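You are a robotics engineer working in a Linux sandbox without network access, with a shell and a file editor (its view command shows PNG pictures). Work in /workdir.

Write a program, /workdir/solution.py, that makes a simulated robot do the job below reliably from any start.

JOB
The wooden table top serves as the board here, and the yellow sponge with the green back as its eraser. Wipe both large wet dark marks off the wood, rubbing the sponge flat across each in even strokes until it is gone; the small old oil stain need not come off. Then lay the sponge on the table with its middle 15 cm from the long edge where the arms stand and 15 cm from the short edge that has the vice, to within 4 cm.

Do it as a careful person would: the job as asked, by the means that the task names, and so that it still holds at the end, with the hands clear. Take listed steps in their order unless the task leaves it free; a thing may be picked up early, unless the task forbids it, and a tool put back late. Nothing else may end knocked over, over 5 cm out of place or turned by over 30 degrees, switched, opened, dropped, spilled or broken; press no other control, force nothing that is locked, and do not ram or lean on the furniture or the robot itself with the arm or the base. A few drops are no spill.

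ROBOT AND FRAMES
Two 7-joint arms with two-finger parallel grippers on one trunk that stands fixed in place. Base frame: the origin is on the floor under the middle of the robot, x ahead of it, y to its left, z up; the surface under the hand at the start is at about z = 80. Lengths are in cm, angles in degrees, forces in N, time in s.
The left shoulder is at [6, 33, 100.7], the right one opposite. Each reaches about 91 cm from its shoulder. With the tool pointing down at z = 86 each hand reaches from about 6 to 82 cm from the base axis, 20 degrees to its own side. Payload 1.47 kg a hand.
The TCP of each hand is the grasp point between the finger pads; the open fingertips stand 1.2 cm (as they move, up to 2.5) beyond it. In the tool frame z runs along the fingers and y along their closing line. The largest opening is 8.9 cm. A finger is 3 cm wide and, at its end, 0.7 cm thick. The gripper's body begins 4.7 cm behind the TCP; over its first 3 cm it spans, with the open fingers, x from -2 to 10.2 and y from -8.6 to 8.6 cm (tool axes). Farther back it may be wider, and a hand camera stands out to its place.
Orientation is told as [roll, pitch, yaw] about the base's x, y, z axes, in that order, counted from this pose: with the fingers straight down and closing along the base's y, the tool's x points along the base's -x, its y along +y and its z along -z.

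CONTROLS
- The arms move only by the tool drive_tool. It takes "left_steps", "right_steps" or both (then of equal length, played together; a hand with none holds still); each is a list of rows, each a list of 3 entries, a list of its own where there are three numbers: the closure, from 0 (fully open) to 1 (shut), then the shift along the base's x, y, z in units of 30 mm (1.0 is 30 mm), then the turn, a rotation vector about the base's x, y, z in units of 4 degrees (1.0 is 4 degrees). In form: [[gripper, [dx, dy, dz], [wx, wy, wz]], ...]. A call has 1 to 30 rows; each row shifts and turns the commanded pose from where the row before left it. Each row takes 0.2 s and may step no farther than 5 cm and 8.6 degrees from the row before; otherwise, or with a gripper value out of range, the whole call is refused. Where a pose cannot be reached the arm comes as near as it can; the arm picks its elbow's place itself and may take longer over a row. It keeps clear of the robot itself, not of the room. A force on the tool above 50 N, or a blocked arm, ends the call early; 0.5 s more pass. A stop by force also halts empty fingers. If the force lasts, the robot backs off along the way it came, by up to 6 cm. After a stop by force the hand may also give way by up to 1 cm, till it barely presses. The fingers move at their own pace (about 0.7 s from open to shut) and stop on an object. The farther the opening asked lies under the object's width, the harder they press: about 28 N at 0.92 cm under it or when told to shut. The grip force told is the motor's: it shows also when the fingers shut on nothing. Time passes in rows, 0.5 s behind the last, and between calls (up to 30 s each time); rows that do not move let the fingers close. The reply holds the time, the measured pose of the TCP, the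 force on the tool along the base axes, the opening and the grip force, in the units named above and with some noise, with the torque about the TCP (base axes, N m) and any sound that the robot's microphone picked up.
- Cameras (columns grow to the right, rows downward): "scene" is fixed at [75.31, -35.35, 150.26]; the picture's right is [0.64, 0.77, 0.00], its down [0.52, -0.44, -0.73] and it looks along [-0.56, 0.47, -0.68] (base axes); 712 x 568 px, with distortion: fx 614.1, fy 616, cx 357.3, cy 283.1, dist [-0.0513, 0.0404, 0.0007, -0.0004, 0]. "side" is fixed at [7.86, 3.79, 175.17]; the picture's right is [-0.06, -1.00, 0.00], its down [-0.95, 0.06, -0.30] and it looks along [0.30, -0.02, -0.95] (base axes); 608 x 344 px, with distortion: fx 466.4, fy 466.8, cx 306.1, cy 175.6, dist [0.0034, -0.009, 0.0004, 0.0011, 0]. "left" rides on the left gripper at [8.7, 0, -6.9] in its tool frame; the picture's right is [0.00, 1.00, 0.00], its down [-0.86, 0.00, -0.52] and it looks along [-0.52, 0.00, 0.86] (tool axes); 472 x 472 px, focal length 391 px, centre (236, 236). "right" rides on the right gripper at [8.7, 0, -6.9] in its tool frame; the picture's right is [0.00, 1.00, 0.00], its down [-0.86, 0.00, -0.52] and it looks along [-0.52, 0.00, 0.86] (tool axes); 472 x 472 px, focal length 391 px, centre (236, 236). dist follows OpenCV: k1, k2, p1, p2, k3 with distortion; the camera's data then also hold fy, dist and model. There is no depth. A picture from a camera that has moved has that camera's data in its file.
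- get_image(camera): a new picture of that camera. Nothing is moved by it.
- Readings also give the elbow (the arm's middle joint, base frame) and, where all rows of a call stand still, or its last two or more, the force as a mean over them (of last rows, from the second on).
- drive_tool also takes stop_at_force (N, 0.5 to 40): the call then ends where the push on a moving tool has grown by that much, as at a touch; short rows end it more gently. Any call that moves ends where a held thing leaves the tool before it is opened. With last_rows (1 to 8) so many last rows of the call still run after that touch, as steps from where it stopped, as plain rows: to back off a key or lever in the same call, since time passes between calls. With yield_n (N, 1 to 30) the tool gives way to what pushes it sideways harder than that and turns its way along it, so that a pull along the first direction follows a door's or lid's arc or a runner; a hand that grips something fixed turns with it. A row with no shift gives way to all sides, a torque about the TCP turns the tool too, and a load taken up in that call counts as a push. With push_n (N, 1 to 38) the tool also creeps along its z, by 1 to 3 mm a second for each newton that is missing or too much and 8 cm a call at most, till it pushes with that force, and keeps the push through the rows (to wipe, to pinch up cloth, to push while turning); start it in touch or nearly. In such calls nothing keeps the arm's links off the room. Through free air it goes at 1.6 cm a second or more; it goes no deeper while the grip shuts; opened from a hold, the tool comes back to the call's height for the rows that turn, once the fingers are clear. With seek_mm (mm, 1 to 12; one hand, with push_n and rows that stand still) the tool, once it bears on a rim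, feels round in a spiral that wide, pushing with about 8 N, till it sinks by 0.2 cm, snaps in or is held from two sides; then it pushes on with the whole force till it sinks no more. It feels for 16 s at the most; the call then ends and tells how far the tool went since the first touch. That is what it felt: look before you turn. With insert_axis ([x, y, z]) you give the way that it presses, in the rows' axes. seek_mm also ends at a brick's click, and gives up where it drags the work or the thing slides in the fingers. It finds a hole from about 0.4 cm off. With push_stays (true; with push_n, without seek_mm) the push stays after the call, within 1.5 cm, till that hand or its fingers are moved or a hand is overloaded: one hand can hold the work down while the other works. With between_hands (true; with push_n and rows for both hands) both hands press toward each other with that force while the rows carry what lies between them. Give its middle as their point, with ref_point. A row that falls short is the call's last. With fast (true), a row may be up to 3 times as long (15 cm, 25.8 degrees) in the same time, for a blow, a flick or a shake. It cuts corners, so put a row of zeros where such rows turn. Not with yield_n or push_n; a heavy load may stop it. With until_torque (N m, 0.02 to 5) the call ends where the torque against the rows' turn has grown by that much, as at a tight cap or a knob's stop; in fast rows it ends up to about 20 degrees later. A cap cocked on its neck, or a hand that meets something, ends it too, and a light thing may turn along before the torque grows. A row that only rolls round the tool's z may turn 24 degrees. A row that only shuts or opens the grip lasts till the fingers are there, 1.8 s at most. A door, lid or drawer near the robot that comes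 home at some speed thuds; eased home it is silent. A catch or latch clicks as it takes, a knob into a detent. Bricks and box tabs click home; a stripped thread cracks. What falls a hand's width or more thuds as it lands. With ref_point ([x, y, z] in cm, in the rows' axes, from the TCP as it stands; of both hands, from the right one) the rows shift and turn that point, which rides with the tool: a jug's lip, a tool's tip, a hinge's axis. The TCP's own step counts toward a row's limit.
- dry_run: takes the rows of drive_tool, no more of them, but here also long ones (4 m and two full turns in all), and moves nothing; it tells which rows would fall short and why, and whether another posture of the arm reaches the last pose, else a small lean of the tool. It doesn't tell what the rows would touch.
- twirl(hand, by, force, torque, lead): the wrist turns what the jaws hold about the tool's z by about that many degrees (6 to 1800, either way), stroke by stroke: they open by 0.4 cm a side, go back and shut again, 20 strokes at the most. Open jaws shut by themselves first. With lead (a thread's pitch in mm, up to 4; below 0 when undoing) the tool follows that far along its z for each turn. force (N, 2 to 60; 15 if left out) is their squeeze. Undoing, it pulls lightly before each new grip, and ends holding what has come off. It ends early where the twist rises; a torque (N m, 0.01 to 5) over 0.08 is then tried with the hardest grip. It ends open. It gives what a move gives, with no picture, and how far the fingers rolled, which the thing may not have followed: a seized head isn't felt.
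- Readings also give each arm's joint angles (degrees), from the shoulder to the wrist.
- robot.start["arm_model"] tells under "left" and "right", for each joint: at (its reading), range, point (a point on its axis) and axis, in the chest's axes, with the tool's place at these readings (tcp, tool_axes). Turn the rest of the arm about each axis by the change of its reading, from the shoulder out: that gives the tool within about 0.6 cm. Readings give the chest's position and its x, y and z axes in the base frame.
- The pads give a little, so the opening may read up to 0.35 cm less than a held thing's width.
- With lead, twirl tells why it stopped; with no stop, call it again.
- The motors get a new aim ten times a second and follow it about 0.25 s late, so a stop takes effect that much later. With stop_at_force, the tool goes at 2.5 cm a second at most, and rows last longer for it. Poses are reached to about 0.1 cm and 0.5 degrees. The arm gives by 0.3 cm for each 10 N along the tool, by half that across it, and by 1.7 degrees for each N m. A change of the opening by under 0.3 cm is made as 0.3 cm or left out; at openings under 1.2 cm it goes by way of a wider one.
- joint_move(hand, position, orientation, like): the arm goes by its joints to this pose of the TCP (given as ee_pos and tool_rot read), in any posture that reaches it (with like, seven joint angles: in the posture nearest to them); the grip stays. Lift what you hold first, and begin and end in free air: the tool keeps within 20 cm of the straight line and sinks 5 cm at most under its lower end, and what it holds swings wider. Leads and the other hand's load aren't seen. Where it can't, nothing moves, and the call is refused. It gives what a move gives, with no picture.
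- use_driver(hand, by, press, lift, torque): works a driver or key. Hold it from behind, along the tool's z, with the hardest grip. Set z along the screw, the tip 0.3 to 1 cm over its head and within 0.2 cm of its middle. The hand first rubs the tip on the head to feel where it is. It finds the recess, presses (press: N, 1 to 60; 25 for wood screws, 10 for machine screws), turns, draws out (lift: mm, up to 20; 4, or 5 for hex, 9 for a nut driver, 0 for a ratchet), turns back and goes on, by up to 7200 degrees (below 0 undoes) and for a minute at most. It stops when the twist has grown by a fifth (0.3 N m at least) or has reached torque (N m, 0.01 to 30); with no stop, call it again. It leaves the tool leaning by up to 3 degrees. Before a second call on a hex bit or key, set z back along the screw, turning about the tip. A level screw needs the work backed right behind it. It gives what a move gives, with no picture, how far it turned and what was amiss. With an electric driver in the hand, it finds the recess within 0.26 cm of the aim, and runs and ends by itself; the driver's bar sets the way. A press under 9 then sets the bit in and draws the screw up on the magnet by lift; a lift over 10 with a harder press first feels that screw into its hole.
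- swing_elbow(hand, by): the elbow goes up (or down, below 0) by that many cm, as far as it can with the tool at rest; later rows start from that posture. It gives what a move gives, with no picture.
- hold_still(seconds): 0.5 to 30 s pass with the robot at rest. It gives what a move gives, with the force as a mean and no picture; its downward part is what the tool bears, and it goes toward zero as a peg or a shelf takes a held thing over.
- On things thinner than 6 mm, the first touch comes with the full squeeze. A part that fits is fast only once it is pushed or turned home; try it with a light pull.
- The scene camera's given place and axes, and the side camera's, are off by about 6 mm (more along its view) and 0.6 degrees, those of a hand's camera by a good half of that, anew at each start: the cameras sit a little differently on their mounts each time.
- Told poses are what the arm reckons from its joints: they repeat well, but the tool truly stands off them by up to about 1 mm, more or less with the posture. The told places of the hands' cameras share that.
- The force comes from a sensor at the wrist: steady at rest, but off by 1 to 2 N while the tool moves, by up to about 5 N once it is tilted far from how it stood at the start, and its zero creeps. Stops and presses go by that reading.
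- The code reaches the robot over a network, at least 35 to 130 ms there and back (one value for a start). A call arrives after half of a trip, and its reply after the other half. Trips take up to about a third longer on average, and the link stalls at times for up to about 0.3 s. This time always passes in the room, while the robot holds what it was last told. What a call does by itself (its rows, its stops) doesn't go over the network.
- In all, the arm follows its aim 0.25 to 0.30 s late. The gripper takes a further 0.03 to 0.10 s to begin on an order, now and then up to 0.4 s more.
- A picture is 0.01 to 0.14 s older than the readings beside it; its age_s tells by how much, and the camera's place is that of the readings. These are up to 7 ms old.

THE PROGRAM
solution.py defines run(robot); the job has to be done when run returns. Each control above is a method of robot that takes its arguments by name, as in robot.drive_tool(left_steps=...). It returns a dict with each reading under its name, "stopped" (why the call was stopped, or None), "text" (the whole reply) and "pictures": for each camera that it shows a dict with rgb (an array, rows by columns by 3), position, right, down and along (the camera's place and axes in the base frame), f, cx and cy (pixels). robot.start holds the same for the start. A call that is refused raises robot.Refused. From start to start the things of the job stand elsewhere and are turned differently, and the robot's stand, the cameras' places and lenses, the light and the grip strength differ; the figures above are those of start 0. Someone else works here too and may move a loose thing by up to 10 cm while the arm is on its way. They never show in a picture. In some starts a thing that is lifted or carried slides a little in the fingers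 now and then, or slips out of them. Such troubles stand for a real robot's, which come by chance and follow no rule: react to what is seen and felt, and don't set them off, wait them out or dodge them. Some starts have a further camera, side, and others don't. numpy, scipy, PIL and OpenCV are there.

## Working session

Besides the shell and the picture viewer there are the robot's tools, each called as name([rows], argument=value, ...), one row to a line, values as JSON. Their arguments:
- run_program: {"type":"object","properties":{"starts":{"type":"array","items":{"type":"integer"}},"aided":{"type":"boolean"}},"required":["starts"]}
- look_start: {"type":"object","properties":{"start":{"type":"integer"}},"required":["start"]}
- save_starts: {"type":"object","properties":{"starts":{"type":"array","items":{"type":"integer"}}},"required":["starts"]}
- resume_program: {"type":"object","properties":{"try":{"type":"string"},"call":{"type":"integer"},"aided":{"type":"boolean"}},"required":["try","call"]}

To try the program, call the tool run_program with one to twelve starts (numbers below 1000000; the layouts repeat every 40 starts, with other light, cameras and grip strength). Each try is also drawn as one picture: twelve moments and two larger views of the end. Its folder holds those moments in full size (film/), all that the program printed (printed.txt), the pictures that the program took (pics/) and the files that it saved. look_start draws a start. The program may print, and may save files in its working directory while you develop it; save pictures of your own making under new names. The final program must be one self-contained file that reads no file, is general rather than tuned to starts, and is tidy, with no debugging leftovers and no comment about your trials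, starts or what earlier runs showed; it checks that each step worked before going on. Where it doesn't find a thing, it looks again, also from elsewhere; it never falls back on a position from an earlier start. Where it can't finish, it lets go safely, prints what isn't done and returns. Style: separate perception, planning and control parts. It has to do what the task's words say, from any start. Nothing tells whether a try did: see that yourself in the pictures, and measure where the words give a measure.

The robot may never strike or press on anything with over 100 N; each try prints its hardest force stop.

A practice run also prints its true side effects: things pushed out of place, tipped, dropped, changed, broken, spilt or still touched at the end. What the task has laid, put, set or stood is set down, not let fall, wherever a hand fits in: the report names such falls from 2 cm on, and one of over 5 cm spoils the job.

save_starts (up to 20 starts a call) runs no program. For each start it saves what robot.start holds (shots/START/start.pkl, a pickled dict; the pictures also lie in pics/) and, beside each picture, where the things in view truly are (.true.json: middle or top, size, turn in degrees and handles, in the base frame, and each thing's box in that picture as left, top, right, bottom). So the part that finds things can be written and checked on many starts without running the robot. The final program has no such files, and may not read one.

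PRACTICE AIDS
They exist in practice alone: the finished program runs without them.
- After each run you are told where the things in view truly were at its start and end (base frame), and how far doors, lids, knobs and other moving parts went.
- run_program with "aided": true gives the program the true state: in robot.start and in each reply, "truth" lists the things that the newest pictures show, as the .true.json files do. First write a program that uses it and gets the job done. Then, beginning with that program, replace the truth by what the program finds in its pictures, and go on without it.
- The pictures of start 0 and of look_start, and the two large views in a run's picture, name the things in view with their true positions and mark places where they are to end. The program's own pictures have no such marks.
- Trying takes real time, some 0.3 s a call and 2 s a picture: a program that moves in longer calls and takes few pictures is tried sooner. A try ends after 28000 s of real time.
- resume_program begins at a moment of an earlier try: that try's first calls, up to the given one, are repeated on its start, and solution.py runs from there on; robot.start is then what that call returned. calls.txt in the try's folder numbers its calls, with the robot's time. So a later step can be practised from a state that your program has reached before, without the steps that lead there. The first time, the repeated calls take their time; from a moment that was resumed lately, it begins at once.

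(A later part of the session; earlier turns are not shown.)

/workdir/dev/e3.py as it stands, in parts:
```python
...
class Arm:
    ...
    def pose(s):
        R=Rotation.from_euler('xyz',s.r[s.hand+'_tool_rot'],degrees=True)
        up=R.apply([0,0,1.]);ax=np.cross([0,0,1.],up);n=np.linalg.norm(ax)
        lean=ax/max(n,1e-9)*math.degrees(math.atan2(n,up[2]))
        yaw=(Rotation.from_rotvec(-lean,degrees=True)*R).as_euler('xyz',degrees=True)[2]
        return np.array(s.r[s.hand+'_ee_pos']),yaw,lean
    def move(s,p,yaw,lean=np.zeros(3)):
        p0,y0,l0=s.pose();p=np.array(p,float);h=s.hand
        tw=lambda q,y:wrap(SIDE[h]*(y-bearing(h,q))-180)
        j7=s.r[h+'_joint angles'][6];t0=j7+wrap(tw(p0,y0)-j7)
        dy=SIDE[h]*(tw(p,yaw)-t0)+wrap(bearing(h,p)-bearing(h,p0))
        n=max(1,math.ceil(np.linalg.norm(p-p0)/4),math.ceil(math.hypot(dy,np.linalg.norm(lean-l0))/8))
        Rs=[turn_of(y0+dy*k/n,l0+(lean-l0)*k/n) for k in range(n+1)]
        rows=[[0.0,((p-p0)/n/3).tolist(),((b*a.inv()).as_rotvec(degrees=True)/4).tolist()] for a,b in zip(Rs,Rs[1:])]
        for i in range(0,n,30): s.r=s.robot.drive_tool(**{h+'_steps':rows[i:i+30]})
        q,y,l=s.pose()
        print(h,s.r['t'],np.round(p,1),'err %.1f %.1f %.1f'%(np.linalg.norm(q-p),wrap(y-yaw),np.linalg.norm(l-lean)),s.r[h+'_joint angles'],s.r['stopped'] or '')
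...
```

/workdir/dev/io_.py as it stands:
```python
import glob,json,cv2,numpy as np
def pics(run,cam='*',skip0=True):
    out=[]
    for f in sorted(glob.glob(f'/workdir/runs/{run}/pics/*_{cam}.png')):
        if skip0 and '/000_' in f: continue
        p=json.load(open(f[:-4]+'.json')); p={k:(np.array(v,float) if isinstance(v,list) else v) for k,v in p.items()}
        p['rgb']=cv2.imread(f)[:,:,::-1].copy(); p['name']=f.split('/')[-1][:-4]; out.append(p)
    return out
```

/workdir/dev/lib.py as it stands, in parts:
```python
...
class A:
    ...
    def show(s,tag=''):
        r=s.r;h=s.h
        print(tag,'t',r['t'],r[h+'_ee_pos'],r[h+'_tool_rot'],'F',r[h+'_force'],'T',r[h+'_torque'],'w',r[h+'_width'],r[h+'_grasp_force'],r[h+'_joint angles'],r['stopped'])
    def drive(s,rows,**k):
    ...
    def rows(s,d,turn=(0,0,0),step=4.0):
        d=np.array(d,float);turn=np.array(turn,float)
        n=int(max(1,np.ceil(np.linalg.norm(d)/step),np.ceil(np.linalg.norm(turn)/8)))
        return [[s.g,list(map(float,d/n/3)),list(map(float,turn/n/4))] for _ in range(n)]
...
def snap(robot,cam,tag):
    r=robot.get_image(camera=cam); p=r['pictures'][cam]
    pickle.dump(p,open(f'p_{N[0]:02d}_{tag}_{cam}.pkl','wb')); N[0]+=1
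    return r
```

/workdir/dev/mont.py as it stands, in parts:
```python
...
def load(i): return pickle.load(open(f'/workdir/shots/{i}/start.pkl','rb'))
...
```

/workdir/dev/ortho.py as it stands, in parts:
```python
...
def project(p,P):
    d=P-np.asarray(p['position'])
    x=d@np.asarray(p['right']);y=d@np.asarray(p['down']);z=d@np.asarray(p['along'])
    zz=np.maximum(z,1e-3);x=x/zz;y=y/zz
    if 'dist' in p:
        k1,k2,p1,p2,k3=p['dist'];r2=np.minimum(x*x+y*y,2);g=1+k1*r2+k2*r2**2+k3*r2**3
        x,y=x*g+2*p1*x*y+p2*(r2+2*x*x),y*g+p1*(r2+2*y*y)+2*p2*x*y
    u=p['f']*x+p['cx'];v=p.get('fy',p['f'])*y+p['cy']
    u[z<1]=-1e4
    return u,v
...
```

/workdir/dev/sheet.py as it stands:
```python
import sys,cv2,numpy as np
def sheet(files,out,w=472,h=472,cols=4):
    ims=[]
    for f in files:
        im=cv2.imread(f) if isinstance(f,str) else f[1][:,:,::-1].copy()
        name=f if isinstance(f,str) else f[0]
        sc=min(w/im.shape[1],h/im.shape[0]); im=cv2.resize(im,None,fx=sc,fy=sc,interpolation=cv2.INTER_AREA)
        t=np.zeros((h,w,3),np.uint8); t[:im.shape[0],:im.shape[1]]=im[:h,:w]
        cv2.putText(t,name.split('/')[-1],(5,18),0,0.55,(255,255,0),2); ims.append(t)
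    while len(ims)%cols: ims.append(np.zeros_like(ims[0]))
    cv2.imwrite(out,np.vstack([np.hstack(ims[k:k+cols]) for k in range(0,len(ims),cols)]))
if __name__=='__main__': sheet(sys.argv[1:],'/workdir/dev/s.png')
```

View /workdir/dev/s.png

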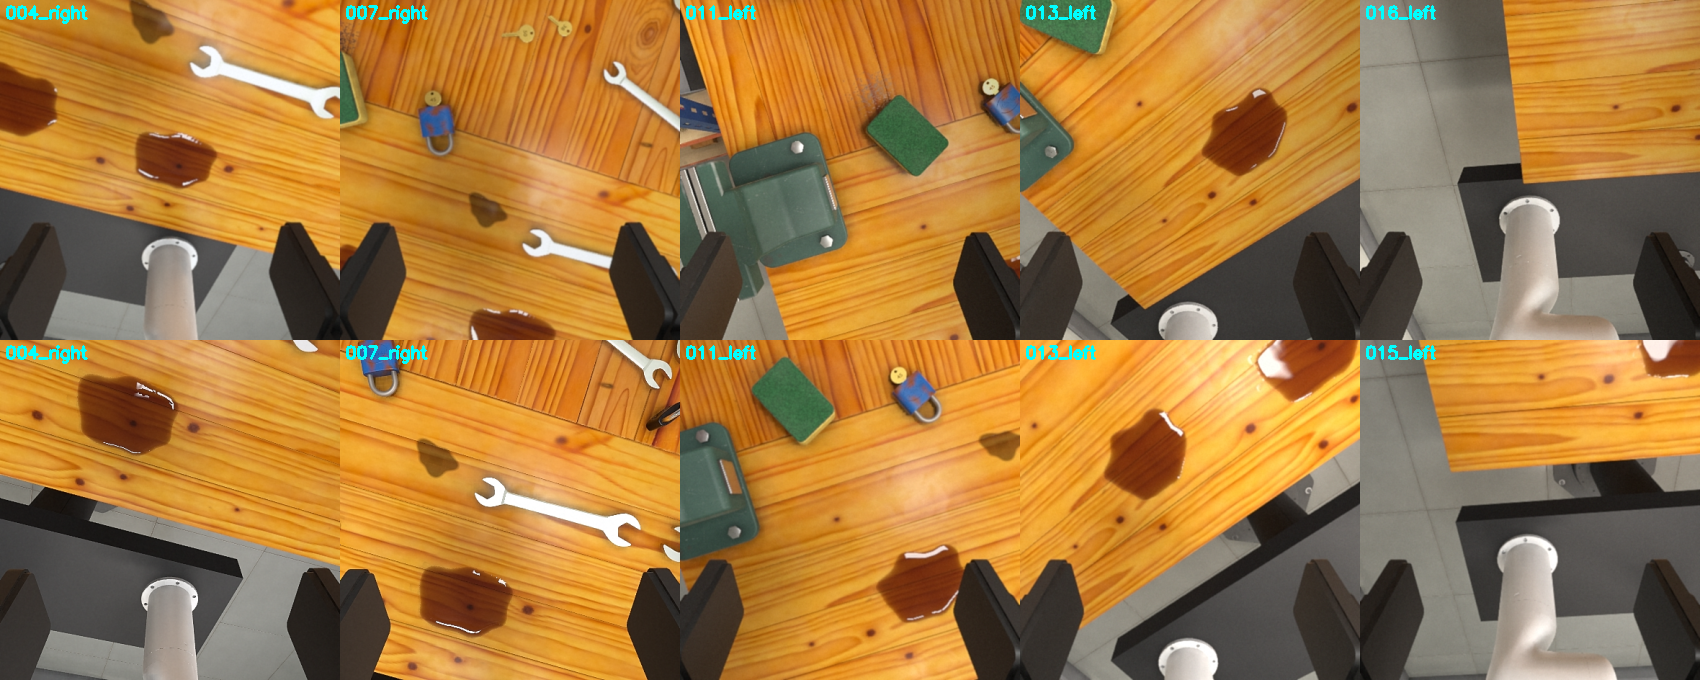

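```bash
cd /workdir; cat > dev/main.py <<'E'
"""Wipe two wet marks off a wooden table with a sponge, then lay the sponge near its corner.

Lengths are in cm, angles in degrees and forces in N, all in the robot's base frame.
"""
import itertools
import math
from dataclasses import dataclass, replace

import cv2
import numpy as np
from scipy import ndimage
from scipy.spatial.transform import Rotation

# The job
TABLE_Z = 80.0
SPONGE_LENGTH, SPONGE_WIDTH, SPONGE_HEIGHT = 9.0, 6.0, 3.2
MARK_COUNT = 2
MARK_AREA = (25.0, 300.0)       # cm^2; the oil stain and the knots are smaller
GOAL_FROM_EDGES = 15.0
GOAL_TOLERANCE = 2.0            # half of what the job allows

# The robot
HANDS = ("left", "right")
SIDE = {"left": 1, "right": -1}
SHOULDER = {hand: np.array([6.0, 33.0 * SIDE[hand], 100.7]) for hand in HANDS}
ARM_REACH = 63.5                # from shoulder to wrist, a little short of straight
WRIST_BEHIND_TCP, WRIST_OFF_AXIS = 24.7, 7.6
MAX_TWIST = 150.0               # of the last joint
CAMERA_IN_TOOL = np.array([8.7, 0.0, -6.9])
FINGERTIP_DEPTH = 2.3           # beyond the TCP, when shut on the sponge
FINGER_WIDTH = 3.0
FINGERS_DOWN = Rotation.from_matrix(np.diag([-1.0, 1.0, -1.0]))
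ROW_SHIFT_UNIT, ROW_TURN_UNIT, ROW_MAX_TURN, ROWS_PER_CALL = 3.0, 4.0, 8.0, 30

# How the work is done
OPEN, READY, GRIP = 0.0, 0.1, 0.56                      # closures
FREE_STEP, CARRY_STEP, STROKE_STEP, FEEL_STEP = 4.0, 2.0, 1.2, 0.5   # cm a row
HOVER_Z = TABLE_Z + 18.0
LOOK_HEIGHT = 40.0
CARRY_LIFT = 3.6
TOUCH_FORCE, WIPE_FORCE, HOLD_FORCE = 4.0, 8.0, 1.5
MAX_ROUNDS, MAX_TRIES = 6, 8
SURVEYS = (
    {"right": [(46, -22), (70, -16)], "left": [(72, 15), (48, 4), (38, 28)]},
    {"right": [(38, -48), (62, -42), (58, -4), (36, -8)], "left": [(58, 30), (34, 12), (30, 44)]},
)


class Trouble(Exception):
    """The job cannot go on."""


class BadGrip(Exception):
    """The sponge has slid in the fingers or out of them."""


def wrap(angle, period=360.0):
    return (angle + period / 2) % period - period / 2


def heading(angle):
    return np.array([math.cos(math.radians(angle)), math.sin(math.radians(angle))])


def angle_of(vector):
    return math.degrees(math.atan2(vector[1], vector[0]))


def distance(a, b):
    return float(np.linalg.norm(np.subtract(a, b)))


def other(hand):
    return HANDS[1 - HANDS.index(hand)]


# ----------------------------------------------------------------------------- perception
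# Pictures are laid onto a level plane, so that all of them share one grid of cells.

CELL = 0.2
GRID = np.stack(np.meshgrid(np.arange(5.0, 100.0, CELL), np.arange(-75.0, 70.0, CELL),
                            indexing="ij"), axis=-1)


def cell_of(point):
    index = np.round((np.asarray(point) - GRID[0, 0]) / CELL).astype(int)
    return tuple(np.clip(index, 0, np.array(GRID.shape[:2]) - 1))


def area_of(mask):
    return np.count_nonzero(mask) * CELL ** 2


def clearance_from(mask):
    """Distance from each cell to the nearest cell of the mask."""
    cells = cv2.distanceTransform((~mask).astype(np.uint8), cv2.DIST_L2, cv2.DIST_MASK_PRECISE)
    return np.minimum(cells * CELL, 100.0)


def grown(mask, by):
    return clearance_from(mask) <= by


def thick_parts(mask, width):
    """What is left of the mask without the parts narrower than the width."""
    return grown(~grown(~mask, width / 2), width / 2) & mask


def blobs(mask, least_area):
    count, labels, stats, _ = cv2.connectedComponentsWithStats(mask.astype(np.uint8))
    large = [k for k in range(1, count) if stats[k, cv2.CC_STAT_AREA] * CELL ** 2 >= least_area]
    return [labels == k for k in sorted(large, key=lambda k: -stats[k, cv2.CC_STAT_AREA])]


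def hull_of(mask):
    filled = np.zeros(mask.shape, np.uint8)
    cv2.fillConvexPoly(filled, cv2.convexHull(cv2.findNonZero(mask.astype(np.uint8))), 1)
    return filled > 0


def rectangle(centre, yaw, length, width):
    offset = GRID - centre
    return (abs(offset @ heading(yaw)) <= length / 2) & (abs(offset @ heading(yaw + 90)) <= width / 2)


def overlap(a, b):
    return np.count_nonzero(a & b) / max(1, np.count_nonzero(a | b))


def project(picture, points):
    """Pixel columns and rows of points, and whether the points lie before the camera."""
    offset = points - np.asarray(picture["position"])
    depth = offset @ np.asarray(picture["along"])
    x, y = (offset @ np.asarray(picture[axis]) / np.maximum(depth, 1.0) for axis in ("right", "down"))
    radius2 = x * x + y * y
    ahead = (depth > 1.0) & (radius2 < 2.0)
    if "dist" in picture:
        k1, k2, p1, p2, k3 = picture["dist"]
        gain = 1 + radius2 * (k1 + radius2 * (k2 + radius2 * k3))
        x, y = (x * gain + 2 * p1 * x * y + p2 * (radius2 + 2 * x * x),
                y * gain + 2 * p2 * x * y + p1 * (radius2 + 2 * y * y))
    return picture["f"] * x + picture["cx"], picture.get("fy", picture["f"]) * y + picture["cy"], ahead


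def sponge_green(rgb):
    red, green, blue = np.moveaxis(rgb.astype(np.float32), -1, 0)
    return (green > 25) & (red < 0.9 * green) & (blue < 0.82 * green)


class TopView:
    """A picture laid onto the level plane at height z, with its cells sorted by colour."""

    def __init__(self, picture, z=TABLE_Z, from_hand=True):
        points = np.dstack([GRID, np.full(GRID.shape[:2], z)])
        column, row, ahead = project(picture, points)
        height, width = picture["rgb"].shape[:2]
        self.seen = ahead & (column > 2) & (column < width - 3) & (row > 2) & (row < height - 3)
        if from_hand:
            behind_fingers = (row > 0.62 * height) & (abs(column - width / 2) > 0.25 * width)
            self.seen &= ~behind_fingers
        smooth = cv2.GaussianBlur(picture["rgb"].astype(np.float32), (0, 0), 1.0)
        self.rgb = 1 + cv2.remap(smooth, column.astype(np.float32), row.astype(np.float32),
                                 cv2.INTER_LINEAR)
        red, green, blue = np.moveaxis(self.rgb, -1, 0)
        warm = self.seen & (red > 1.05 * green) & (blue < 0.8 * red) & (red > 45)
        wood_green = np.median(green[warm]) if warm.any() else 255.0
        self.wet = warm & (green < 0.6 * wood_green) & (red > 1.55 * green)
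        self.wood = warm & ~self.wet
        self.glint = self.seen & ~warm & (green > 0.6 * wood_green)
        self.green = self.seen & sponge_green(self.rgb)
        self.vice = self.seen & ~self.green & (red < 0.92 * green) & (blue < 1.05 * green)


@dataclass
class Sponge:
    centre: np.ndarray
    yaw: float          # of its length

    def outline(self):
        return rectangle(self.centre, self.yaw, SPONGE_LENGTH, SPONGE_WIDTH)


def sponge_level_view(picture, from_hand=True):
    return TopView(picture, TABLE_Z + SPONGE_HEIGHT, from_hand)


def find_sponge(picture, from_hand=True):
    """The sponge, if the picture shows all of its green back; else None."""
    best, best_fit = None, 0.8
    for blob in blobs(thick_parts(sponge_level_view(picture, from_hand).green, 1.0), 30.0):
        points = GRID[blob]
        sponge = Sponge(points.mean(axis=0), angle_of(np.linalg.eigh(np.cov(points.T))[1][:, 1]))
        fit = overlap(blob, sponge.outline())
        if fit > best_fit:
            best, best_fit = sponge, fit
    return best


def find_green_spot(picture, from_hand=True):
    """The middle of the largest patch that may be a part of the sponge, or None."""
    patches = blobs(thick_parts(sponge_level_view(picture, from_hand).green, 1.0), 4.0)
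    return GRID[patches[0]].mean(axis=0) if patches else None


def still_in_place(picture, sponge):
    view = sponge_level_view(picture)
    outline = sponge.outline()
    return overlap(view.green & grown(outline, 4.0), outline & view.seen) > 0.75


def held_silhouette(picture):
    """The pixels of a hand's picture that show the back of the sponge in its fingers."""
    return sponge_green(cv2.GaussianBlur(picture["rgb"], (0, 0), 2.0))


def find_marks(wet, glint, wood):
    """Masks of the large dark patches that have wood all round them, the largest first."""
    marks = []
    bodies = thick_parts(wet, 1.6)
    for patch in blobs(bodies | (glint & grown(bodies, 4.0)), MARK_AREA[0]):
        if area_of(patch & bodies) < 0.3 * area_of(patch):
            continue
        mark = hull_of(patch)
        mark = hull_of(mark | (wet & grown(mark, 0.6)))
        ring = grown(mark, 2.5) & ~grown(mark, 1.0)
        if area_of(mark) <= MARK_AREA[1] and wood[ring].mean() > 0.65:
            marks.append(mark)
    return marks


def find_edge(top, seen, outward):
    """The table's straight edge that faces roughly that way (an axis of the grid), or None.

    It is told as (inward normal, offset): points p on it have p @ normal == offset.
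    """
    beyond = np.roll(seen & ~top, -3 * np.array(outward), axis=(0, 1))
    next_is_top = np.roll(top, -np.array(outward), axis=(0, 1))
    points = GRID[top & beyond & ~next_is_top]
    if len(points) == 0:
        return None
    on_line = np.zeros(len(points), bool)
    for angle in angle_of(outward) + np.arange(-25.0, 25.1, 0.5):
        depth = points @ heading(angle)
        ordered = np.sort(depth)
        first = ordered[np.argmax(np.searchsorted(ordered, ordered + 0.8) - np.arange(len(ordered)))]
        band = (depth >= first) & (depth <= first + 0.8)
        if band.sum() > on_line.sum():
            on_line = band
    if on_line.sum() * CELL < 15.0:
        return None
    normal = np.linalg.eigh(np.cov(points[on_line].T))[1][:, 0]
    normal = -normal if normal @ outward > 0 else normal
    offset = points[on_line].mean(axis=0) @ normal
    nearly_all_inside = (GRID[top] @ normal > offset - 1.5).mean() > 0.97
    return (normal, offset) if nearly_all_inside else None


@dataclass
class Table:
    corner: np.ndarray      # where the robot's edge meets the vice's edge
    inward: np.ndarray      # away from the robot's edge
    along: np.ndarray       # away from the vice's edge
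    marks: list             # masks
    free: np.ndarray        # mask of the bare or wet wood that was seen
    clutter: np.ndarray     # mask of the things on the table, but for the sponge
    bulky: np.ndarray       # mask of those that are large enough to stand in a hand's way

    def point(self, inward, along):
        return self.corner + inward * self.inward + along * self.along


def map_table(views, sponge):
    """The table as the views show it together, or None if its corner is not to be seen."""
    seen, wood, wet, glint, vice = (np.any([getattr(view, kind) for view in views], axis=0)
                                    for kind in ("seen", "wood", "wet", "glint", "vice"))
    tops = blobs(thick_parts(wood | wet, 1.0), 500.0)
    if not tops:
        return None
    top = ndimage.binary_fill_holes(tops[0])
    long_edge = find_edge(top, seen, (-1, 0))
    short_edges = [edge for edge in (find_edge(top, seen, (0, way)) for way in (1, -1))
                   if edge and area_of(vice & (abs(GRID @ edge[0] - edge[1] - 6.0) < 6.0)) > 20.0]
    if long_edge is None or not short_edges:
        return None
    (inward, long_offset), (along, short_offset) = long_edge, short_edges[0]
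    corner = np.linalg.solve([inward, along], [long_offset, short_offset])
    inside = ((GRID - corner) @ inward > 1.0) & ((GRID - corner) @ along > 1.0)

    marks = find_marks(wet & inside, glint & inside & ~wood, wood)[:MARK_COUNT]
    not_clutter = np.any([wood, wet & ~thick_parts(wet, 3.0), *marks], axis=0)
    if sponge is not None:
        not_clutter |= grown(sponge.outline(), 1.0)
    clutter = thick_parts(seen & inside & ~not_clutter, 0.8)
    return Table(corner, inward, along, marks, seen & inside & ~clutter, clutter,
                 thick_parts(clutter, 6.0))


def brightening(earlier, later, reference):
    """Log ratio of two views' brightness, zero on the reference cells, and its sure part.

    The sure part leaves out what a small shift between the views would explain.
    """
    old, new = (np.log(view.rgb[..., 1]) for view in (earlier, later))
    new = new - np.median((new - old)[reference])
    low, high = ndimage.minimum_filter(old, 3), ndimage.maximum_filter(old, 3)
    return new - old, new - np.clip(new, low, high)


def judge_wiping(mark, first, previous, latest):
    """Whether the mark is gone, and a mask of what is still wet in and round it.

    A mark is gone when nothing dark is left of it, no drop has been pushed out of it, and
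    the last round of strokes has made the wood no lighter.
    """
    common = first.seen & previous.seen & latest.seen
    inside = grown(mark, 0.6) & common
    around = grown(mark, 8.0) & ~inside & common & ~grown(~first.wood, 0.4)
    if area_of(inside) < 0.9 * area_of(mark) or area_of(around) < 20.0:
        return False, np.zeros_like(mark)
    body = thick_parts(latest.wet, 1.8) & inside
    drops = (brightening(first, latest, around)[1] < -0.18) & around
    drops = np.any([np.zeros_like(mark), *blobs(drops, 0.1)], axis=0)
    ratio, sure = brightening(previous, latest, around)
    fading = ratio[inside].mean() > 0.012 or area_of((sure > 0.12) & inside) > 0.1
    return not (body.any() or drops.any() or fading), body | drops


# ------------------------------------------------------------------------------- planning

@dataclass
class Pose:
    """A pose of the TCP: fingers down, turned by yaw, then leant by a level rotation vector."""
    xy: np.ndarray
    z: float
    yaw: float
    lean: tuple = (0.0, 0.0)

    @property
    def position(self):
        return np.array([*self.xy, self.z])

    @property
    def upright(self):
        return math.hypot(*self.lean) < 3.0

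    @property
    def rotation(self):
        return (Rotation.from_rotvec([*self.lean, 0.0], degrees=True)
                * Rotation.from_euler("z", self.yaw, degrees=True) * FINGERS_DOWN)

    def point(self, in_tool):
        return self.position + self.rotation.apply(in_tool)

    def at(self, z):
        return replace(self, z=z)

    def moving(self, in_tool, to):
        """This pose, shifted so that the tool's point comes to that place."""
        position = np.asarray(to) - self.rotation.apply(in_tool)
        return replace(self, xy=position[:2], z=position[2])


def bearing(hand, xy):
    return angle_of(xy - SHOULDER[hand][:2])


def twist(hand, pose):
    """About where the last joint stands at the pose: zero with the camera facing the shoulder."""
    return wrap(SIDE[hand] * (pose.yaw - bearing(hand, pose.xy)) - 180.0)


def reaches(hand, pose):
    axis = pose.rotation.apply([0.0, 0.0, 1.0])
    to_axis = pose.position - WRIST_BEHIND_TCP * axis - SHOULDER[hand]
    along = to_axis @ axis
    across = distance(to_axis, along * axis) - WRIST_OFF_AXIS
    return 15.0 < math.hypot(along, across) < ARM_REACH and abs(twist(hand, pose)) < MAX_TWIST


def park_pose(hand):
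    xy = SHOULDER[hand][:2] + [20.0, 25.0 * SIDE[hand]]
    return Pose(xy, TABLE_Z + 28.0, bearing(hand, xy) + 180.0)


def look_pose(hand, target):
    """A pose that has the target in the part of the hand's picture that the fingers leave free."""
    target = np.asarray(target, float)
    outward = bearing(hand, target)
    tilt = float(np.clip(distance(target, SHOULDER[hand][:2]) - 35.0, 0.0, 45.0))
    camera = target - heading(outward) * LOOK_HEIGHT * math.tan(math.radians(tilt - 20.0))
    pose = Pose(target, 0.0, outward + 180.0, tuple(tilt * heading(outward - 90.0)))
    return pose.moving(CAMERA_IN_TOOL, [*camera, TABLE_Z + LOOK_HEIGHT])


def work_pose(table, xy):
    """The hand at about working height, with the sponge's length across the strokes."""
    return Pose(np.asarray(xy), TABLE_Z + 7.0, angle_of(table.inward) + 180.0)


def goal_point(table):
    return table.point(GOAL_FROM_EDGES, GOAL_FROM_EDGES)


def plan_grasp(hand, sponge, table, upright_only=False):
    """The best pose for taking the sponge by its long sides, or None if there is none.

    The hand leans only where it could not reach otherwise, and stays higher where a finger
    comes down over another thing.
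    """
    under_fingers = rectangle(sponge.centre, sponge.yaw, FINGER_WIDTH + 1.0, SPONGE_WIDTH + 4.5)
    tip_height = 1.8 if area_of(table.clutter & under_fingers) > 0.3 else 1.1
    room = clearance_from(table.bulky)
    outward = bearing(hand, sponge.centre)
    options = []
    for tilt, yaw in itertools.product((0,) if upright_only else (0, 7, 14, 21, 28),
                                       (sponge.yaw, sponge.yaw + 180.0)):
        pose = Pose(sponge.centre, 0.0, yaw, tuple(tilt * heading(outward - 90.0)))
        end_dip, side_dip = abs(pose.rotation.as_matrix()[2, :2]) * [FINGER_WIDTH / 2, SPONGE_WIDTH / 2]
        pose = pose.moving([0.0, 0.0, FINGERTIP_DEPTH],
                           [*sponge.centre, TABLE_Z + max(tip_height, 0.6 + end_dip + side_dip)])
        if side_dip < 0.8 and reaches(hand, pose):
            crowding = max(0.0, 5.0 - room[cell_of(pose.point(CAMERA_IN_TOOL)[:2])])
            options.append((100.0 * tilt + 60.0 * crowding + abs(twist(hand, pose)), pose))
    return min(options, key=lambda option: option[0])[1] if options else None


def plan_strokes(table, wet, clutter):
    """The turning points of one round: lanes along the grain, each there and back.

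    The lanes overlap by half and run out beyond the mark, less far where a thing is in the way.
    """
    axes = np.array([table.inward, table.along])
    extent = (GRID[wet] - table.corner) @ np.linalg.inv(axes)
    middle, size = (extent.max(axis=0) + extent.min(axis=0)) / 2, np.ptp(extent, axis=0)
    for margin in (3.0, 2.0, 1.0):
        swept = size + [2 * margin, 2 * SPONGE_WIDTH + margin]
        in_the_way = clutter & rectangle(table.point(*middle), angle_of(table.inward), *(swept + 1.0))
        if area_of(in_the_way) < 0.5:
            break
    span, stroke = np.maximum(swept - [SPONGE_LENGTH, SPONGE_WIDTH], 0.0)
    lanes = np.linspace(-span / 2, span / 2, 1 + math.ceil(span / (SPONGE_LENGTH / 2)))
    return [table.point(*(middle + [lane, end * stroke / 2])) for lane in lanes for end in (-1, 1, -1)]


def plan_next(table, marks, holder, sponge):
    """The index of the mark to wipe next (None: lay the sponge down) and the hand to do it.

    The order is the one in which the sponge changes hands least often.
    """
    def able(points):
        return [hand for hand in HANDS if all(reaches(hand, work_pose(table, p)) for p in points)]

    first = [holder] if holder else [hand for hand in HANDS if plan_grasp(hand, sponge, table, True)]
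    wipers = [able(plan_strokes(table, mark, table.clutter)) for mark in marks]
    layers = able([goal_point(table)])
    plans = []
    for order in itertools.permutations(range(len(marks))):
        for hands in itertools.product(first or HANDS, *(wipers[k] for k in order), layers):
            changes = sum(a != b for a, b in zip(hands, hands[1:]))
            plans.append((changes, hands[0] != hands[1], order[0] if order else None, hands[1]))
    if not plans:
        raise Trouble("a mark or the sponge's place is out of reach")
    return min(plans, key=lambda plan: plan[:2])[2:]


def nearest_cell(mask, xy):
    points = GRID[mask]
    return points[np.argmin(np.linalg.norm(points - xy, axis=1))] if len(points) else None


def resting_point(table, marks, near):
    """A bare, dry place that both hands reach with ease."""
    taken = np.any([~table.free, *marks], axis=0)
    easy = np.all([np.linalg.norm(GRID - SHOULDER[hand][:2], axis=-1) < ARM_REACH for hand in HANDS],
                  axis=0)
    point = nearest_cell(easy & ~grown(taken, 7.5) & ~grown(table.bulky, 14.0), near)
    if point is None:
        raise Trouble("there is no free place to rest the sponge")
    return point


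def turning_point(table, near):
    """The nearest place where the hand can turn without swinging into something bulky."""
    return nearest_cell((table.free | table.clutter) & ~grown(table.bulky, 13.0), near)


def waiting_point(table, hand, mark):
    """Where the hand holds the sponge out of the view while the other hand looks at the mark."""
    aside = GRID[mark].mean(axis=0) + [0.0, 28.0 * SIDE[hand]]
    return table.point(12.0, max(11.0, (aside - table.corner) @ table.along))


# -------------------------------------------------------------------------------- control

class Arm:
    """One arm: its readings, its straight moves, its grip and its camera."""

    def __init__(self, robot, hand):
        self.robot, self.hand = robot, hand
        self.reply = robot.start
        self.closure = OPEN

    def reading(self, name):
        return self.reply[f"{self.hand}_{name}"]

    @property
    def pose(self):
        turn = Rotation.from_euler("xyz", self.reading("tool_rot"), degrees=True)
        up = turn.apply([0.0, 0.0, 1.0])
        lean = math.degrees(math.acos(min(1.0, up[2]))) * heading(angle_of(up) + 90.0)
        unleant = Rotation.from_rotvec([*-lean, 0.0], degrees=True) * turn
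        x, y, z = self.reading("ee_pos")
        return Pose(np.array([x, y]), z, angle_of(unleant.apply([1.0, 0.0, 0.0])), tuple(lean))

    @property
    def gripping(self):
        return self.reading("grasp_force") > HOLD_FORCE and self.reading("width") > 2.5

    def picture(self):
        return self.robot.get_image(camera=self.hand)["pictures"][self.hand]

    def row(self, shift=(0.0, 0.0, 0.0), turn=(0.0, 0.0, 0.0)):
        return [self.closure, [float(v) / ROW_SHIFT_UNIT for v in shift],
                [float(v) / ROW_TURN_UNIT for v in turn]]

    def drive(self, rows, **options):
        """Play the rows; False if they were stopped."""
        for first in range(0, len(rows), ROWS_PER_CALL):
            steps = {f"{self.hand}_steps": rows[first:first + ROWS_PER_CALL]}
            self.reply = self.robot.drive_tool(**steps, **options)
            if self.reply["stopped"]:
                return False
        return True

    def rows_to(self, target, step):
        """Rows along the straight line, turning the way round that keeps the wrist in range."""
        start, hand = self.pose, self.hand
        joint = self.reading("joint angles")[-1]
        start_twist = joint + wrap(twist(hand, start) - joint)
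        turn = (SIDE[hand] * (twist(hand, target) - start_twist)
                + wrap(bearing(hand, target.xy) - bearing(hand, start.xy)))
        shift, tilt = target.position - start.position, np.subtract(target.lean, start.lean)
        count = max(1, math.ceil(np.linalg.norm(shift) / step),
                    math.ceil(math.hypot(turn, *tilt) / ROW_MAX_TURN))
        rotations = [replace(start, yaw=start.yaw + part * turn, lean=start.lean + part * tilt).rotation
                     for part in np.linspace(0.0, 1.0, count + 1)]
        return [self.row(shift / count, (b * a.inv()).as_rotvec(degrees=True))
                for a, b in zip(rotations, rotations[1:])]

    def is_at(self, target):
        pose = self.pose
        return (distance(pose.position, target.position) < 0.6
                and math.degrees((pose.rotation * target.rotation.inv()).magnitude()) < 1.5)

    def move(self, target, step=FREE_STEP):
        """Go to the pose; False if the arm was stopped or does not get there."""
        for _ in range(3):
            if self.is_at(target):
                break
            if not self.drive(self.rows_to(target, step)):
                return False
        return self.is_at(target)

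    def feel_down(self, target):
        """Go down slowly to the pose; False if something was touched before it."""
        return self.drive(self.rows_to(target, FEEL_STEP), stop_at_force=TOUCH_FORCE)

    def rise(self):
        """Bring the empty hand straight up, clear of all that is on the table."""
        pose = self.pose
        if pose.z < HOVER_Z - 1.0:
            self.move(pose.at(HOVER_Z))

    def travel(self, target):
        """Bring the empty hand to a pose high over the table."""
        for _ in range(2):
            self.rise()
            self.move(target)
            if distance(self.pose.position, target.position) < 3.0:
                return
        raise Trouble(f"the {self.hand} hand does not get where it has to go")

    def set_fingers(self, closure):
        self.closure = closure
        self.drive([self.row()])

    def press(self):
        return self.drive([self.row()] * 8, push_n=WIPE_FORCE)

    def stroke(self, shift):
        count = max(1, math.ceil(np.linalg.norm(shift) / STROKE_STEP))
        return self.drive([self.row([*shift / count, 0.0])] * count, push_n=WIPE_FORCE)


class Job:
    """The steps of the job, each checked before the next."""

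    def __init__(self, robot):
        self.robot = robot
        self.arms = {hand: Arm(robot, hand) for hand in HANDS}
        self.table = None
        self.sponge = None          # where it was last seen or let go
        self.holder = None          # the hand that has it,
        self.grasp = None           # the pose in which that hand took it,
        self.silhouette = None      # and how it then looked in the hand's picture
        self.marks = []             # those still to be wiped
        self.stubborn = 0           # marks that were wiped and are not surely gone
        self.laid = False

    # Looking

    def park(self, hand):
        self.arms[hand].travel(park_pose(hand))

    def look_at(self, hand, target):
        if self.holder != other(hand):
            self.park(other(hand))
        self.arms[hand].travel(look_pose(hand, target))
        return self.arms[hand].picture()

    def fixed_pictures(self):
        return [self.robot.get_image(camera=camera)["pictures"][camera]
                for camera in self.robot.start["pictures"] if camera not in HANDS]

    def survey(self):
        """Map the table and its marks, with more views if the first do not show them all."""
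        views = []
        for targets in SURVEYS:
            for hand, points in targets.items():
                for point in points:
                    picture = self.look_at(hand, point)
                    views.append(TopView(picture))
                    self.sponge = find_sponge(picture) or self.sponge
            self.table = map_table(views, self.sponge)
            if self.table and len(self.table.marks) == MARK_COUNT:
                self.marks = list(self.table.marks)
                return
        raise Trouble("the wet marks were not both found" if self.table
                      else "the table's corner was not found")

    def sponge_hints(self):
        """Places to look for the sponge, the likeliest first."""
        if self.sponge is not None:
            yield self.sponge.centre
        for hand in HANDS:
            self.park(hand)
        for picture in self.fixed_pictures():
            sponge = find_sponge(picture, from_hand=False)
            yield sponge.centre if sponge else find_green_spot(picture, from_hand=False)
        for targets in SURVEYS:
            yield from itertools.chain(*targets.values())

    def search_sponge(self):
        for hint in self.sponge_hints():
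            for _ in range(2):
                if hint is None:
                    break
                picture = self.look_at("left" if hint[1] > 0 else "right", hint)
                sponge = find_sponge(picture)
                if sponge is not None:
                    self.sponge = sponge
                    return
                hint = find_green_spot(picture)
        raise Trouble("the sponge was not found lying with its green back up")

    # Handling the sponge

    def pick_up(self, hand):
        """Try once to take the sponge, looking again at each stage of the way down."""
        arm = self.arms[hand]
        self.park(other(hand))
        arm.closure = READY
        arm.travel(plan_grasp(hand, self.sponge, self.table).at(HOVER_Z))
        sponge = find_sponge(arm.picture())
        if sponge is None:
            return self.search_sponge()
        moved = distance(sponge.centre, self.sponge.centre) > 2.5
        self.sponge = sponge
        grasp = plan_grasp(hand, sponge, self.table)
        if moved or grasp is None:
            return
        arrived = (arm.move(grasp.at(HOVER_Z - 3.0)) and arm.move(grasp.at(TABLE_Z + 11.0), CARRY_STEP)
                   and still_in_place(arm.picture(), sponge)
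                   and arm.feel_down(grasp) and still_in_place(arm.picture(), sponge))
        if not arrived:
            return arm.rise()
        arm.set_fingers(GRIP)
        self.holder, self.grasp, self.silhouette = hand, grasp, held_silhouette(arm.picture())
        self.lift()

    def check_grip(self, by_sight=True):
        arm = self.arms[self.holder]
        if not arm.gripping or by_sight and overlap(held_silhouette(arm.picture()), self.silhouette) < 0.75:
            raise BadGrip

    def move_sponge(self, pose):
        arm = self.arms[self.holder]
        arrived = arm.move(pose.at(self.grasp.z + CARRY_LIFT), CARRY_STEP)
        if not arm.gripping or not arrived and arm.reply["stopped"]:
            raise BadGrip

    def lift(self):
        self.move_sponge(self.arms[self.holder].pose)

    def carry_to(self, xy):
        """Carry the sponge low over the table to the place, as level as it was taken."""
        start = self.arms[self.holder].pose
        clear = turning_point(self.table, start.xy)
        if clear is not None and distance(clear, start.xy) > 1.0:
            self.move_sponge(replace(start, xy=clear))
        if self.grasp.upright:
            return self.move_sponge(work_pose(self.table, xy))
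        swing = bearing(self.holder, xy) - bearing(self.holder, self.grasp.xy)
        lean = math.hypot(*self.grasp.lean) * heading(angle_of(self.grasp.lean) + swing)
        self.move_sponge(Pose(xy, start.z, self.grasp.yaw + swing, tuple(lean)))

    def touch_down(self):
        arm = self.arms[self.holder]
        arm.feel_down(arm.pose.at(self.grasp.z + 0.4))

    def let_go(self):
        """Set the sponge down where the hand is, if it still has it, and take the hand away."""
        arm = self.arms[self.holder]
        if arm.gripping:
            self.touch_down()
        arm.set_fingers(READY)
        pose = arm.pose
        self.holder, self.sponge = None, Sponge(pose.xy, pose.yaw)
        arm.rise()

    def rest_sponge(self):
        """Set the sponge down on dry wood, to be taken anew by either hand."""
        arm = self.arms[self.holder]
        try:
            self.lift()
            self.carry_to(resting_point(self.table, self.marks, arm.pose.xy))
        except BadGrip:
            pass
        self.let_go()

    def take(self, hand):
        """Go one step toward having the sponge flat in that hand; True once it is there."""
        if self.holder == hand and self.grasp.upright:
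            return True
        if self.holder:
            self.rest_sponge()
            return False
        for upright_only, picker in itertools.product((True, False), (hand, other(hand))):
            if plan_grasp(picker, self.sponge, self.table, upright_only):
                self.pick_up(picker)
                return False
        raise Trouble("the sponge is out of reach")

    # Wiping and laying down

    def inspect(self, mark):
        """A view of the mark by the free hand, with the sponge held out of the way."""
        self.carry_to(waiting_point(self.table, self.holder, mark))
        observer = other(self.holder)
        view = TopView(self.look_at(observer, GRID[mark].mean(axis=0)))
        self.park(observer)
        return view

    def rub(self, points):
        """One round of even strokes through the points, from beside the mark."""
        arm = self.arms[self.holder]
        self.carry_to(points[0])
        self.check_grip()
        self.touch_down()
        going = arm.press()
        for start, end in zip(points, points[1:]):
            going = going and arm.stroke(end - start)
            fingertips_clear = arm.pose.z - FINGERTIP_DEPTH > TABLE_Z + 0.2
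            if not (going and fingertips_clear and arm.gripping):
                raise BadGrip
        self.check_grip()
        self.lift()

    def wipe(self, index):
        """Rub the mark in rounds until the pictures show it gone."""
        mark = self.marks[index]
        first = previous = self.inspect(mark)
        for seen_now in find_marks(first.wet, first.glint, first.wood):
            if (seen_now & mark).any():
                mark = self.marks[index] = mark | seen_now
        clutter = thick_parts(first.seen & ~first.wood & ~first.wet & ~grown(mark, 1.5), 1.0)
        wet = mark
        for _ in range(MAX_ROUNDS):
            self.rub(plan_strokes(self.table, wet, clutter))
            latest = self.inspect(mark)
            gone, still_wet = judge_wiping(mark, first, previous, latest)
            if gone:
                break
            previous, wet = latest, mark | still_wet
            self.marks[index] = self.marks[index] | wet
        else:
            self.stubborn += 1
        del self.marks[index]

    def lay(self):
        """Lay the sponge on its place, and measure where it lies once the hand has left it."""
        goal = goal_point(self.table)
        self.carry_to(goal)
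        self.check_grip()
        self.let_go()
        self.search_sponge()
        self.laid = distance(self.sponge.centre, goal) < GOAL_TOLERANCE

    def work(self):
        self.survey()
        if self.sponge is None:
            self.search_sponge()
        for _ in range(MAX_TRIES * (MARK_COUNT + 2)):
            try:
                index, hand = plan_next(self.table, self.marks, self.holder, self.sponge)
                if self.take(hand):
                    self.lay() if index is None else self.wipe(index)
            except BadGrip:
                self.rest_sponge()
            if self.laid:
                return
        raise Trouble("the sponge could not be kept in hand")

    def withdraw(self):
        if self.holder:
            self.let_go()
        for hand in HANDS:
            self.park(hand)

    def not_done(self):
        wet = MARK_COUNT if self.table is None else (
            MARK_COUNT - len(self.table.marks) + len(self.marks) + self.stubborn)
        return ([f"{wet} of the wet marks not seen to be gone"] if wet else []) + (
            [] if self.laid else ["the sponge is not laid on its place"])


def run(robot):
    job = Job(robot)
    for stage in (job.work, job.withdraw):
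        try:
            stage()
        except (Trouble, robot.Refused) as reason:
            print(f"Stopped: {reason}")
    missing = job.not_done()
    print("Not done: " + "; ".join(missing) if missing
          else "Done: both marks are wiped off and the sponge lies on its place.")
E
cat > dev/tp.py <<'E'
import sys,json,glob,time,numpy as np,cv2
import main as M
from io_ import pics
from sheet import sheet
def truth(n):
    T={}
    for f in glob.glob(f'/workdir/shots/{n%40}/pics/*.true.json'):
        for t in json.load(open(f))['things']: T[t['name']]=t
    k=np.array(T['sponge']['corners'])[:,:2];e=max([k[1]-k[0],k[2]-k[1]],key=np.linalg.norm)
    v=T['vice jaw']['centre']
    return np.array(T['sponge']['centre'][:2]),M.angle_of(e),np.array([v[0]-38,v[1]+1])
def draw(views,tb,sp):
    im=np.zeros(M.GRID.shape[:2]+(3,),'u1')
    for v in views: im[v.seen]=np.clip(v.rgb[v.seen],0,255)
    def con(m,c): cv2.drawContours(im,cv2.findContours(m.astype('u1'),cv2.RETR_LIST,cv2.CHAIN_APPROX_NONE)[0],-1,c,1)
    if tb:
        con(tb.clutter,(255,0,255));con(tb.bulky,(255,0,0))
        for m in tb.marks:
            con(m,(0,255,255))
            P=np.array([M.cell_of(p)[::-1] for p in M.plan_strokes(tb,m,tb.clutter)],'i4');cv2.polylines(im,[P],False,(0,0,255))
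        for p in (tb.corner,M.goal_point(tb)): cv2.drawMarker(im,tuple(map(int,M.cell_of(p)[::-1])),(0,255,0))
        cv2.circle(im,tuple(map(int,M.cell_of(M.resting_point(tb,tb.marks,sp.centre if sp else (50,0)))[::-1])),8,(255,255,255),2)
    if sp: con(sp.outline(),(0,255,0))
    return im[::-1,::-1][:,40:640]
if __name__=='__main__':
  out=[]
  for d in sorted(glob.glob('/workdir/runs/'+sys.argv[1]+'_*')):
    run=d.split('/')[-1];n=int(run.split('start')[1]);c,yaw,corner=truth(n)
    P=[p for p in pics(run) if 'dist' not in p][:5];t=time.time();sp=None;errs=[]
    for p in P:
        s=M.find_sponge(p)
        if s: sp=s;errs.append('%.1f/%.0f'%(M.distance(s.centre,c),M.wrap(s.yaw-yaw,180)))
    for p in pics(run,skip0=False):
        if 'dist' in p and p['name'].startswith('000'):
            s=M.find_sponge(p,False); errs.append(p['name'][4:6]+(':%.1f'%M.distance(s.centre,c) if s else ':-'))
    V=[M.TopView(p) for p in P];tb=M.map_table(V,sp)
    print(n,errs,'t%.1f'%(time.time()-t),*( [np.round(tb.corner-corner,1),'goal',np.round(M.goal_point(tb)-corner-[15,-15],1),round(M.angle_of(tb.inward),1),round(M.angle_of(tb.along),1),[round(M.area_of(m)) for m in tb.marks],M.plan_next(tb,tb.marks,None,sp or M.Sponge(c,yaw))] if tb else ['NO TABLE']))
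    out.append((run,draw(V,tb,sp)))
  sheet(out,'s.png',w=480,h=380,cols=4)
E
cd dev; python3 tp.py 004
```

```text
40 ['0.6/-1', '0.5/3', 'sc:1.4', 'si:0.7'] t1.1 [-0.1  0.6] goal [-0.1  0.5] -0.3 -90.1 [128, 109] (0, 'left')
41 ['0.4/1', 'sc:0.1', 'si:0.4'] t0.9 [-0.4  0.2] goal [-0.4  0.2] -0.2 -90.0 [107, 103] (0, 'right')
42 ['0.1/0', '0.2/-0', 'sc:0.9', 'si:0.5'] t1.0 [-0.6  0.1] goal [-0.5  0.2] 0.3 -89.6 [105, 106] (0, 'left')
43 ['1.0/-11', 'sc:1.3', 'si:0.7'] t1.1 [-0.5 -0. ] goal [-0.7  0.1] 0.3 -90.6 [119, 120] (0, 'right')
44 ['0.2/-1', 'sc:0.2', 'si:0.1'] t1.0 [-0.2  0.2] goal [-0.2  0.2] -0.0 -90.0 [105, 103] (1, 'left')
45 ['0.2/0', 'sc:0.1', 'si:0.6'] t0.7 [-0.2  0.1] goal [0.  0.2] 0.1 -89.1 [107, 105] (1, 'left')
46 ['0.5/0', 'sc:1.2', 'si:1.3'] t0.8 [-0.6  0.6] goal [-0.6  0.6] 0.0 -90.0 [106, 103] (0, 'right')
47 ['0.2/0', 'sc:0.7', 'si:0.7'] t0.8 [0.5 0.2] goal [0.5 0.1] -0.5 -90.1 [105, 105] (0, 'right')
48 ['0.5/-0', 'sc:1.7', 'si:0.3'] t0.8 [-0.5 -0. ] goal [-0.5  0.1] 0.4 -90.1 [107, 108] (0, 'left')
49 ['0.1/0', 'sc:1.8', 'si:0.1'] t0.8 [0.  0.2] goal [0.1 0.2] -0.0 -89.6 [126, 104] (1, 'left')
51 ['0.4/0', 'sc:1.0', 'si:0.3'] t0.8 [-0.8  0.9] goal [-0.8  1. ] 0.6 -90.1 [109, 104] (0, 'right')
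57 ['0.6/1', '1.0/-11', 'sc:0.9', 'si:0.6'] t1.1 [-0.4  0. ] goal [-0.4  0.2] 0.5 -90.1 [109, 108] (0, 'right')
```

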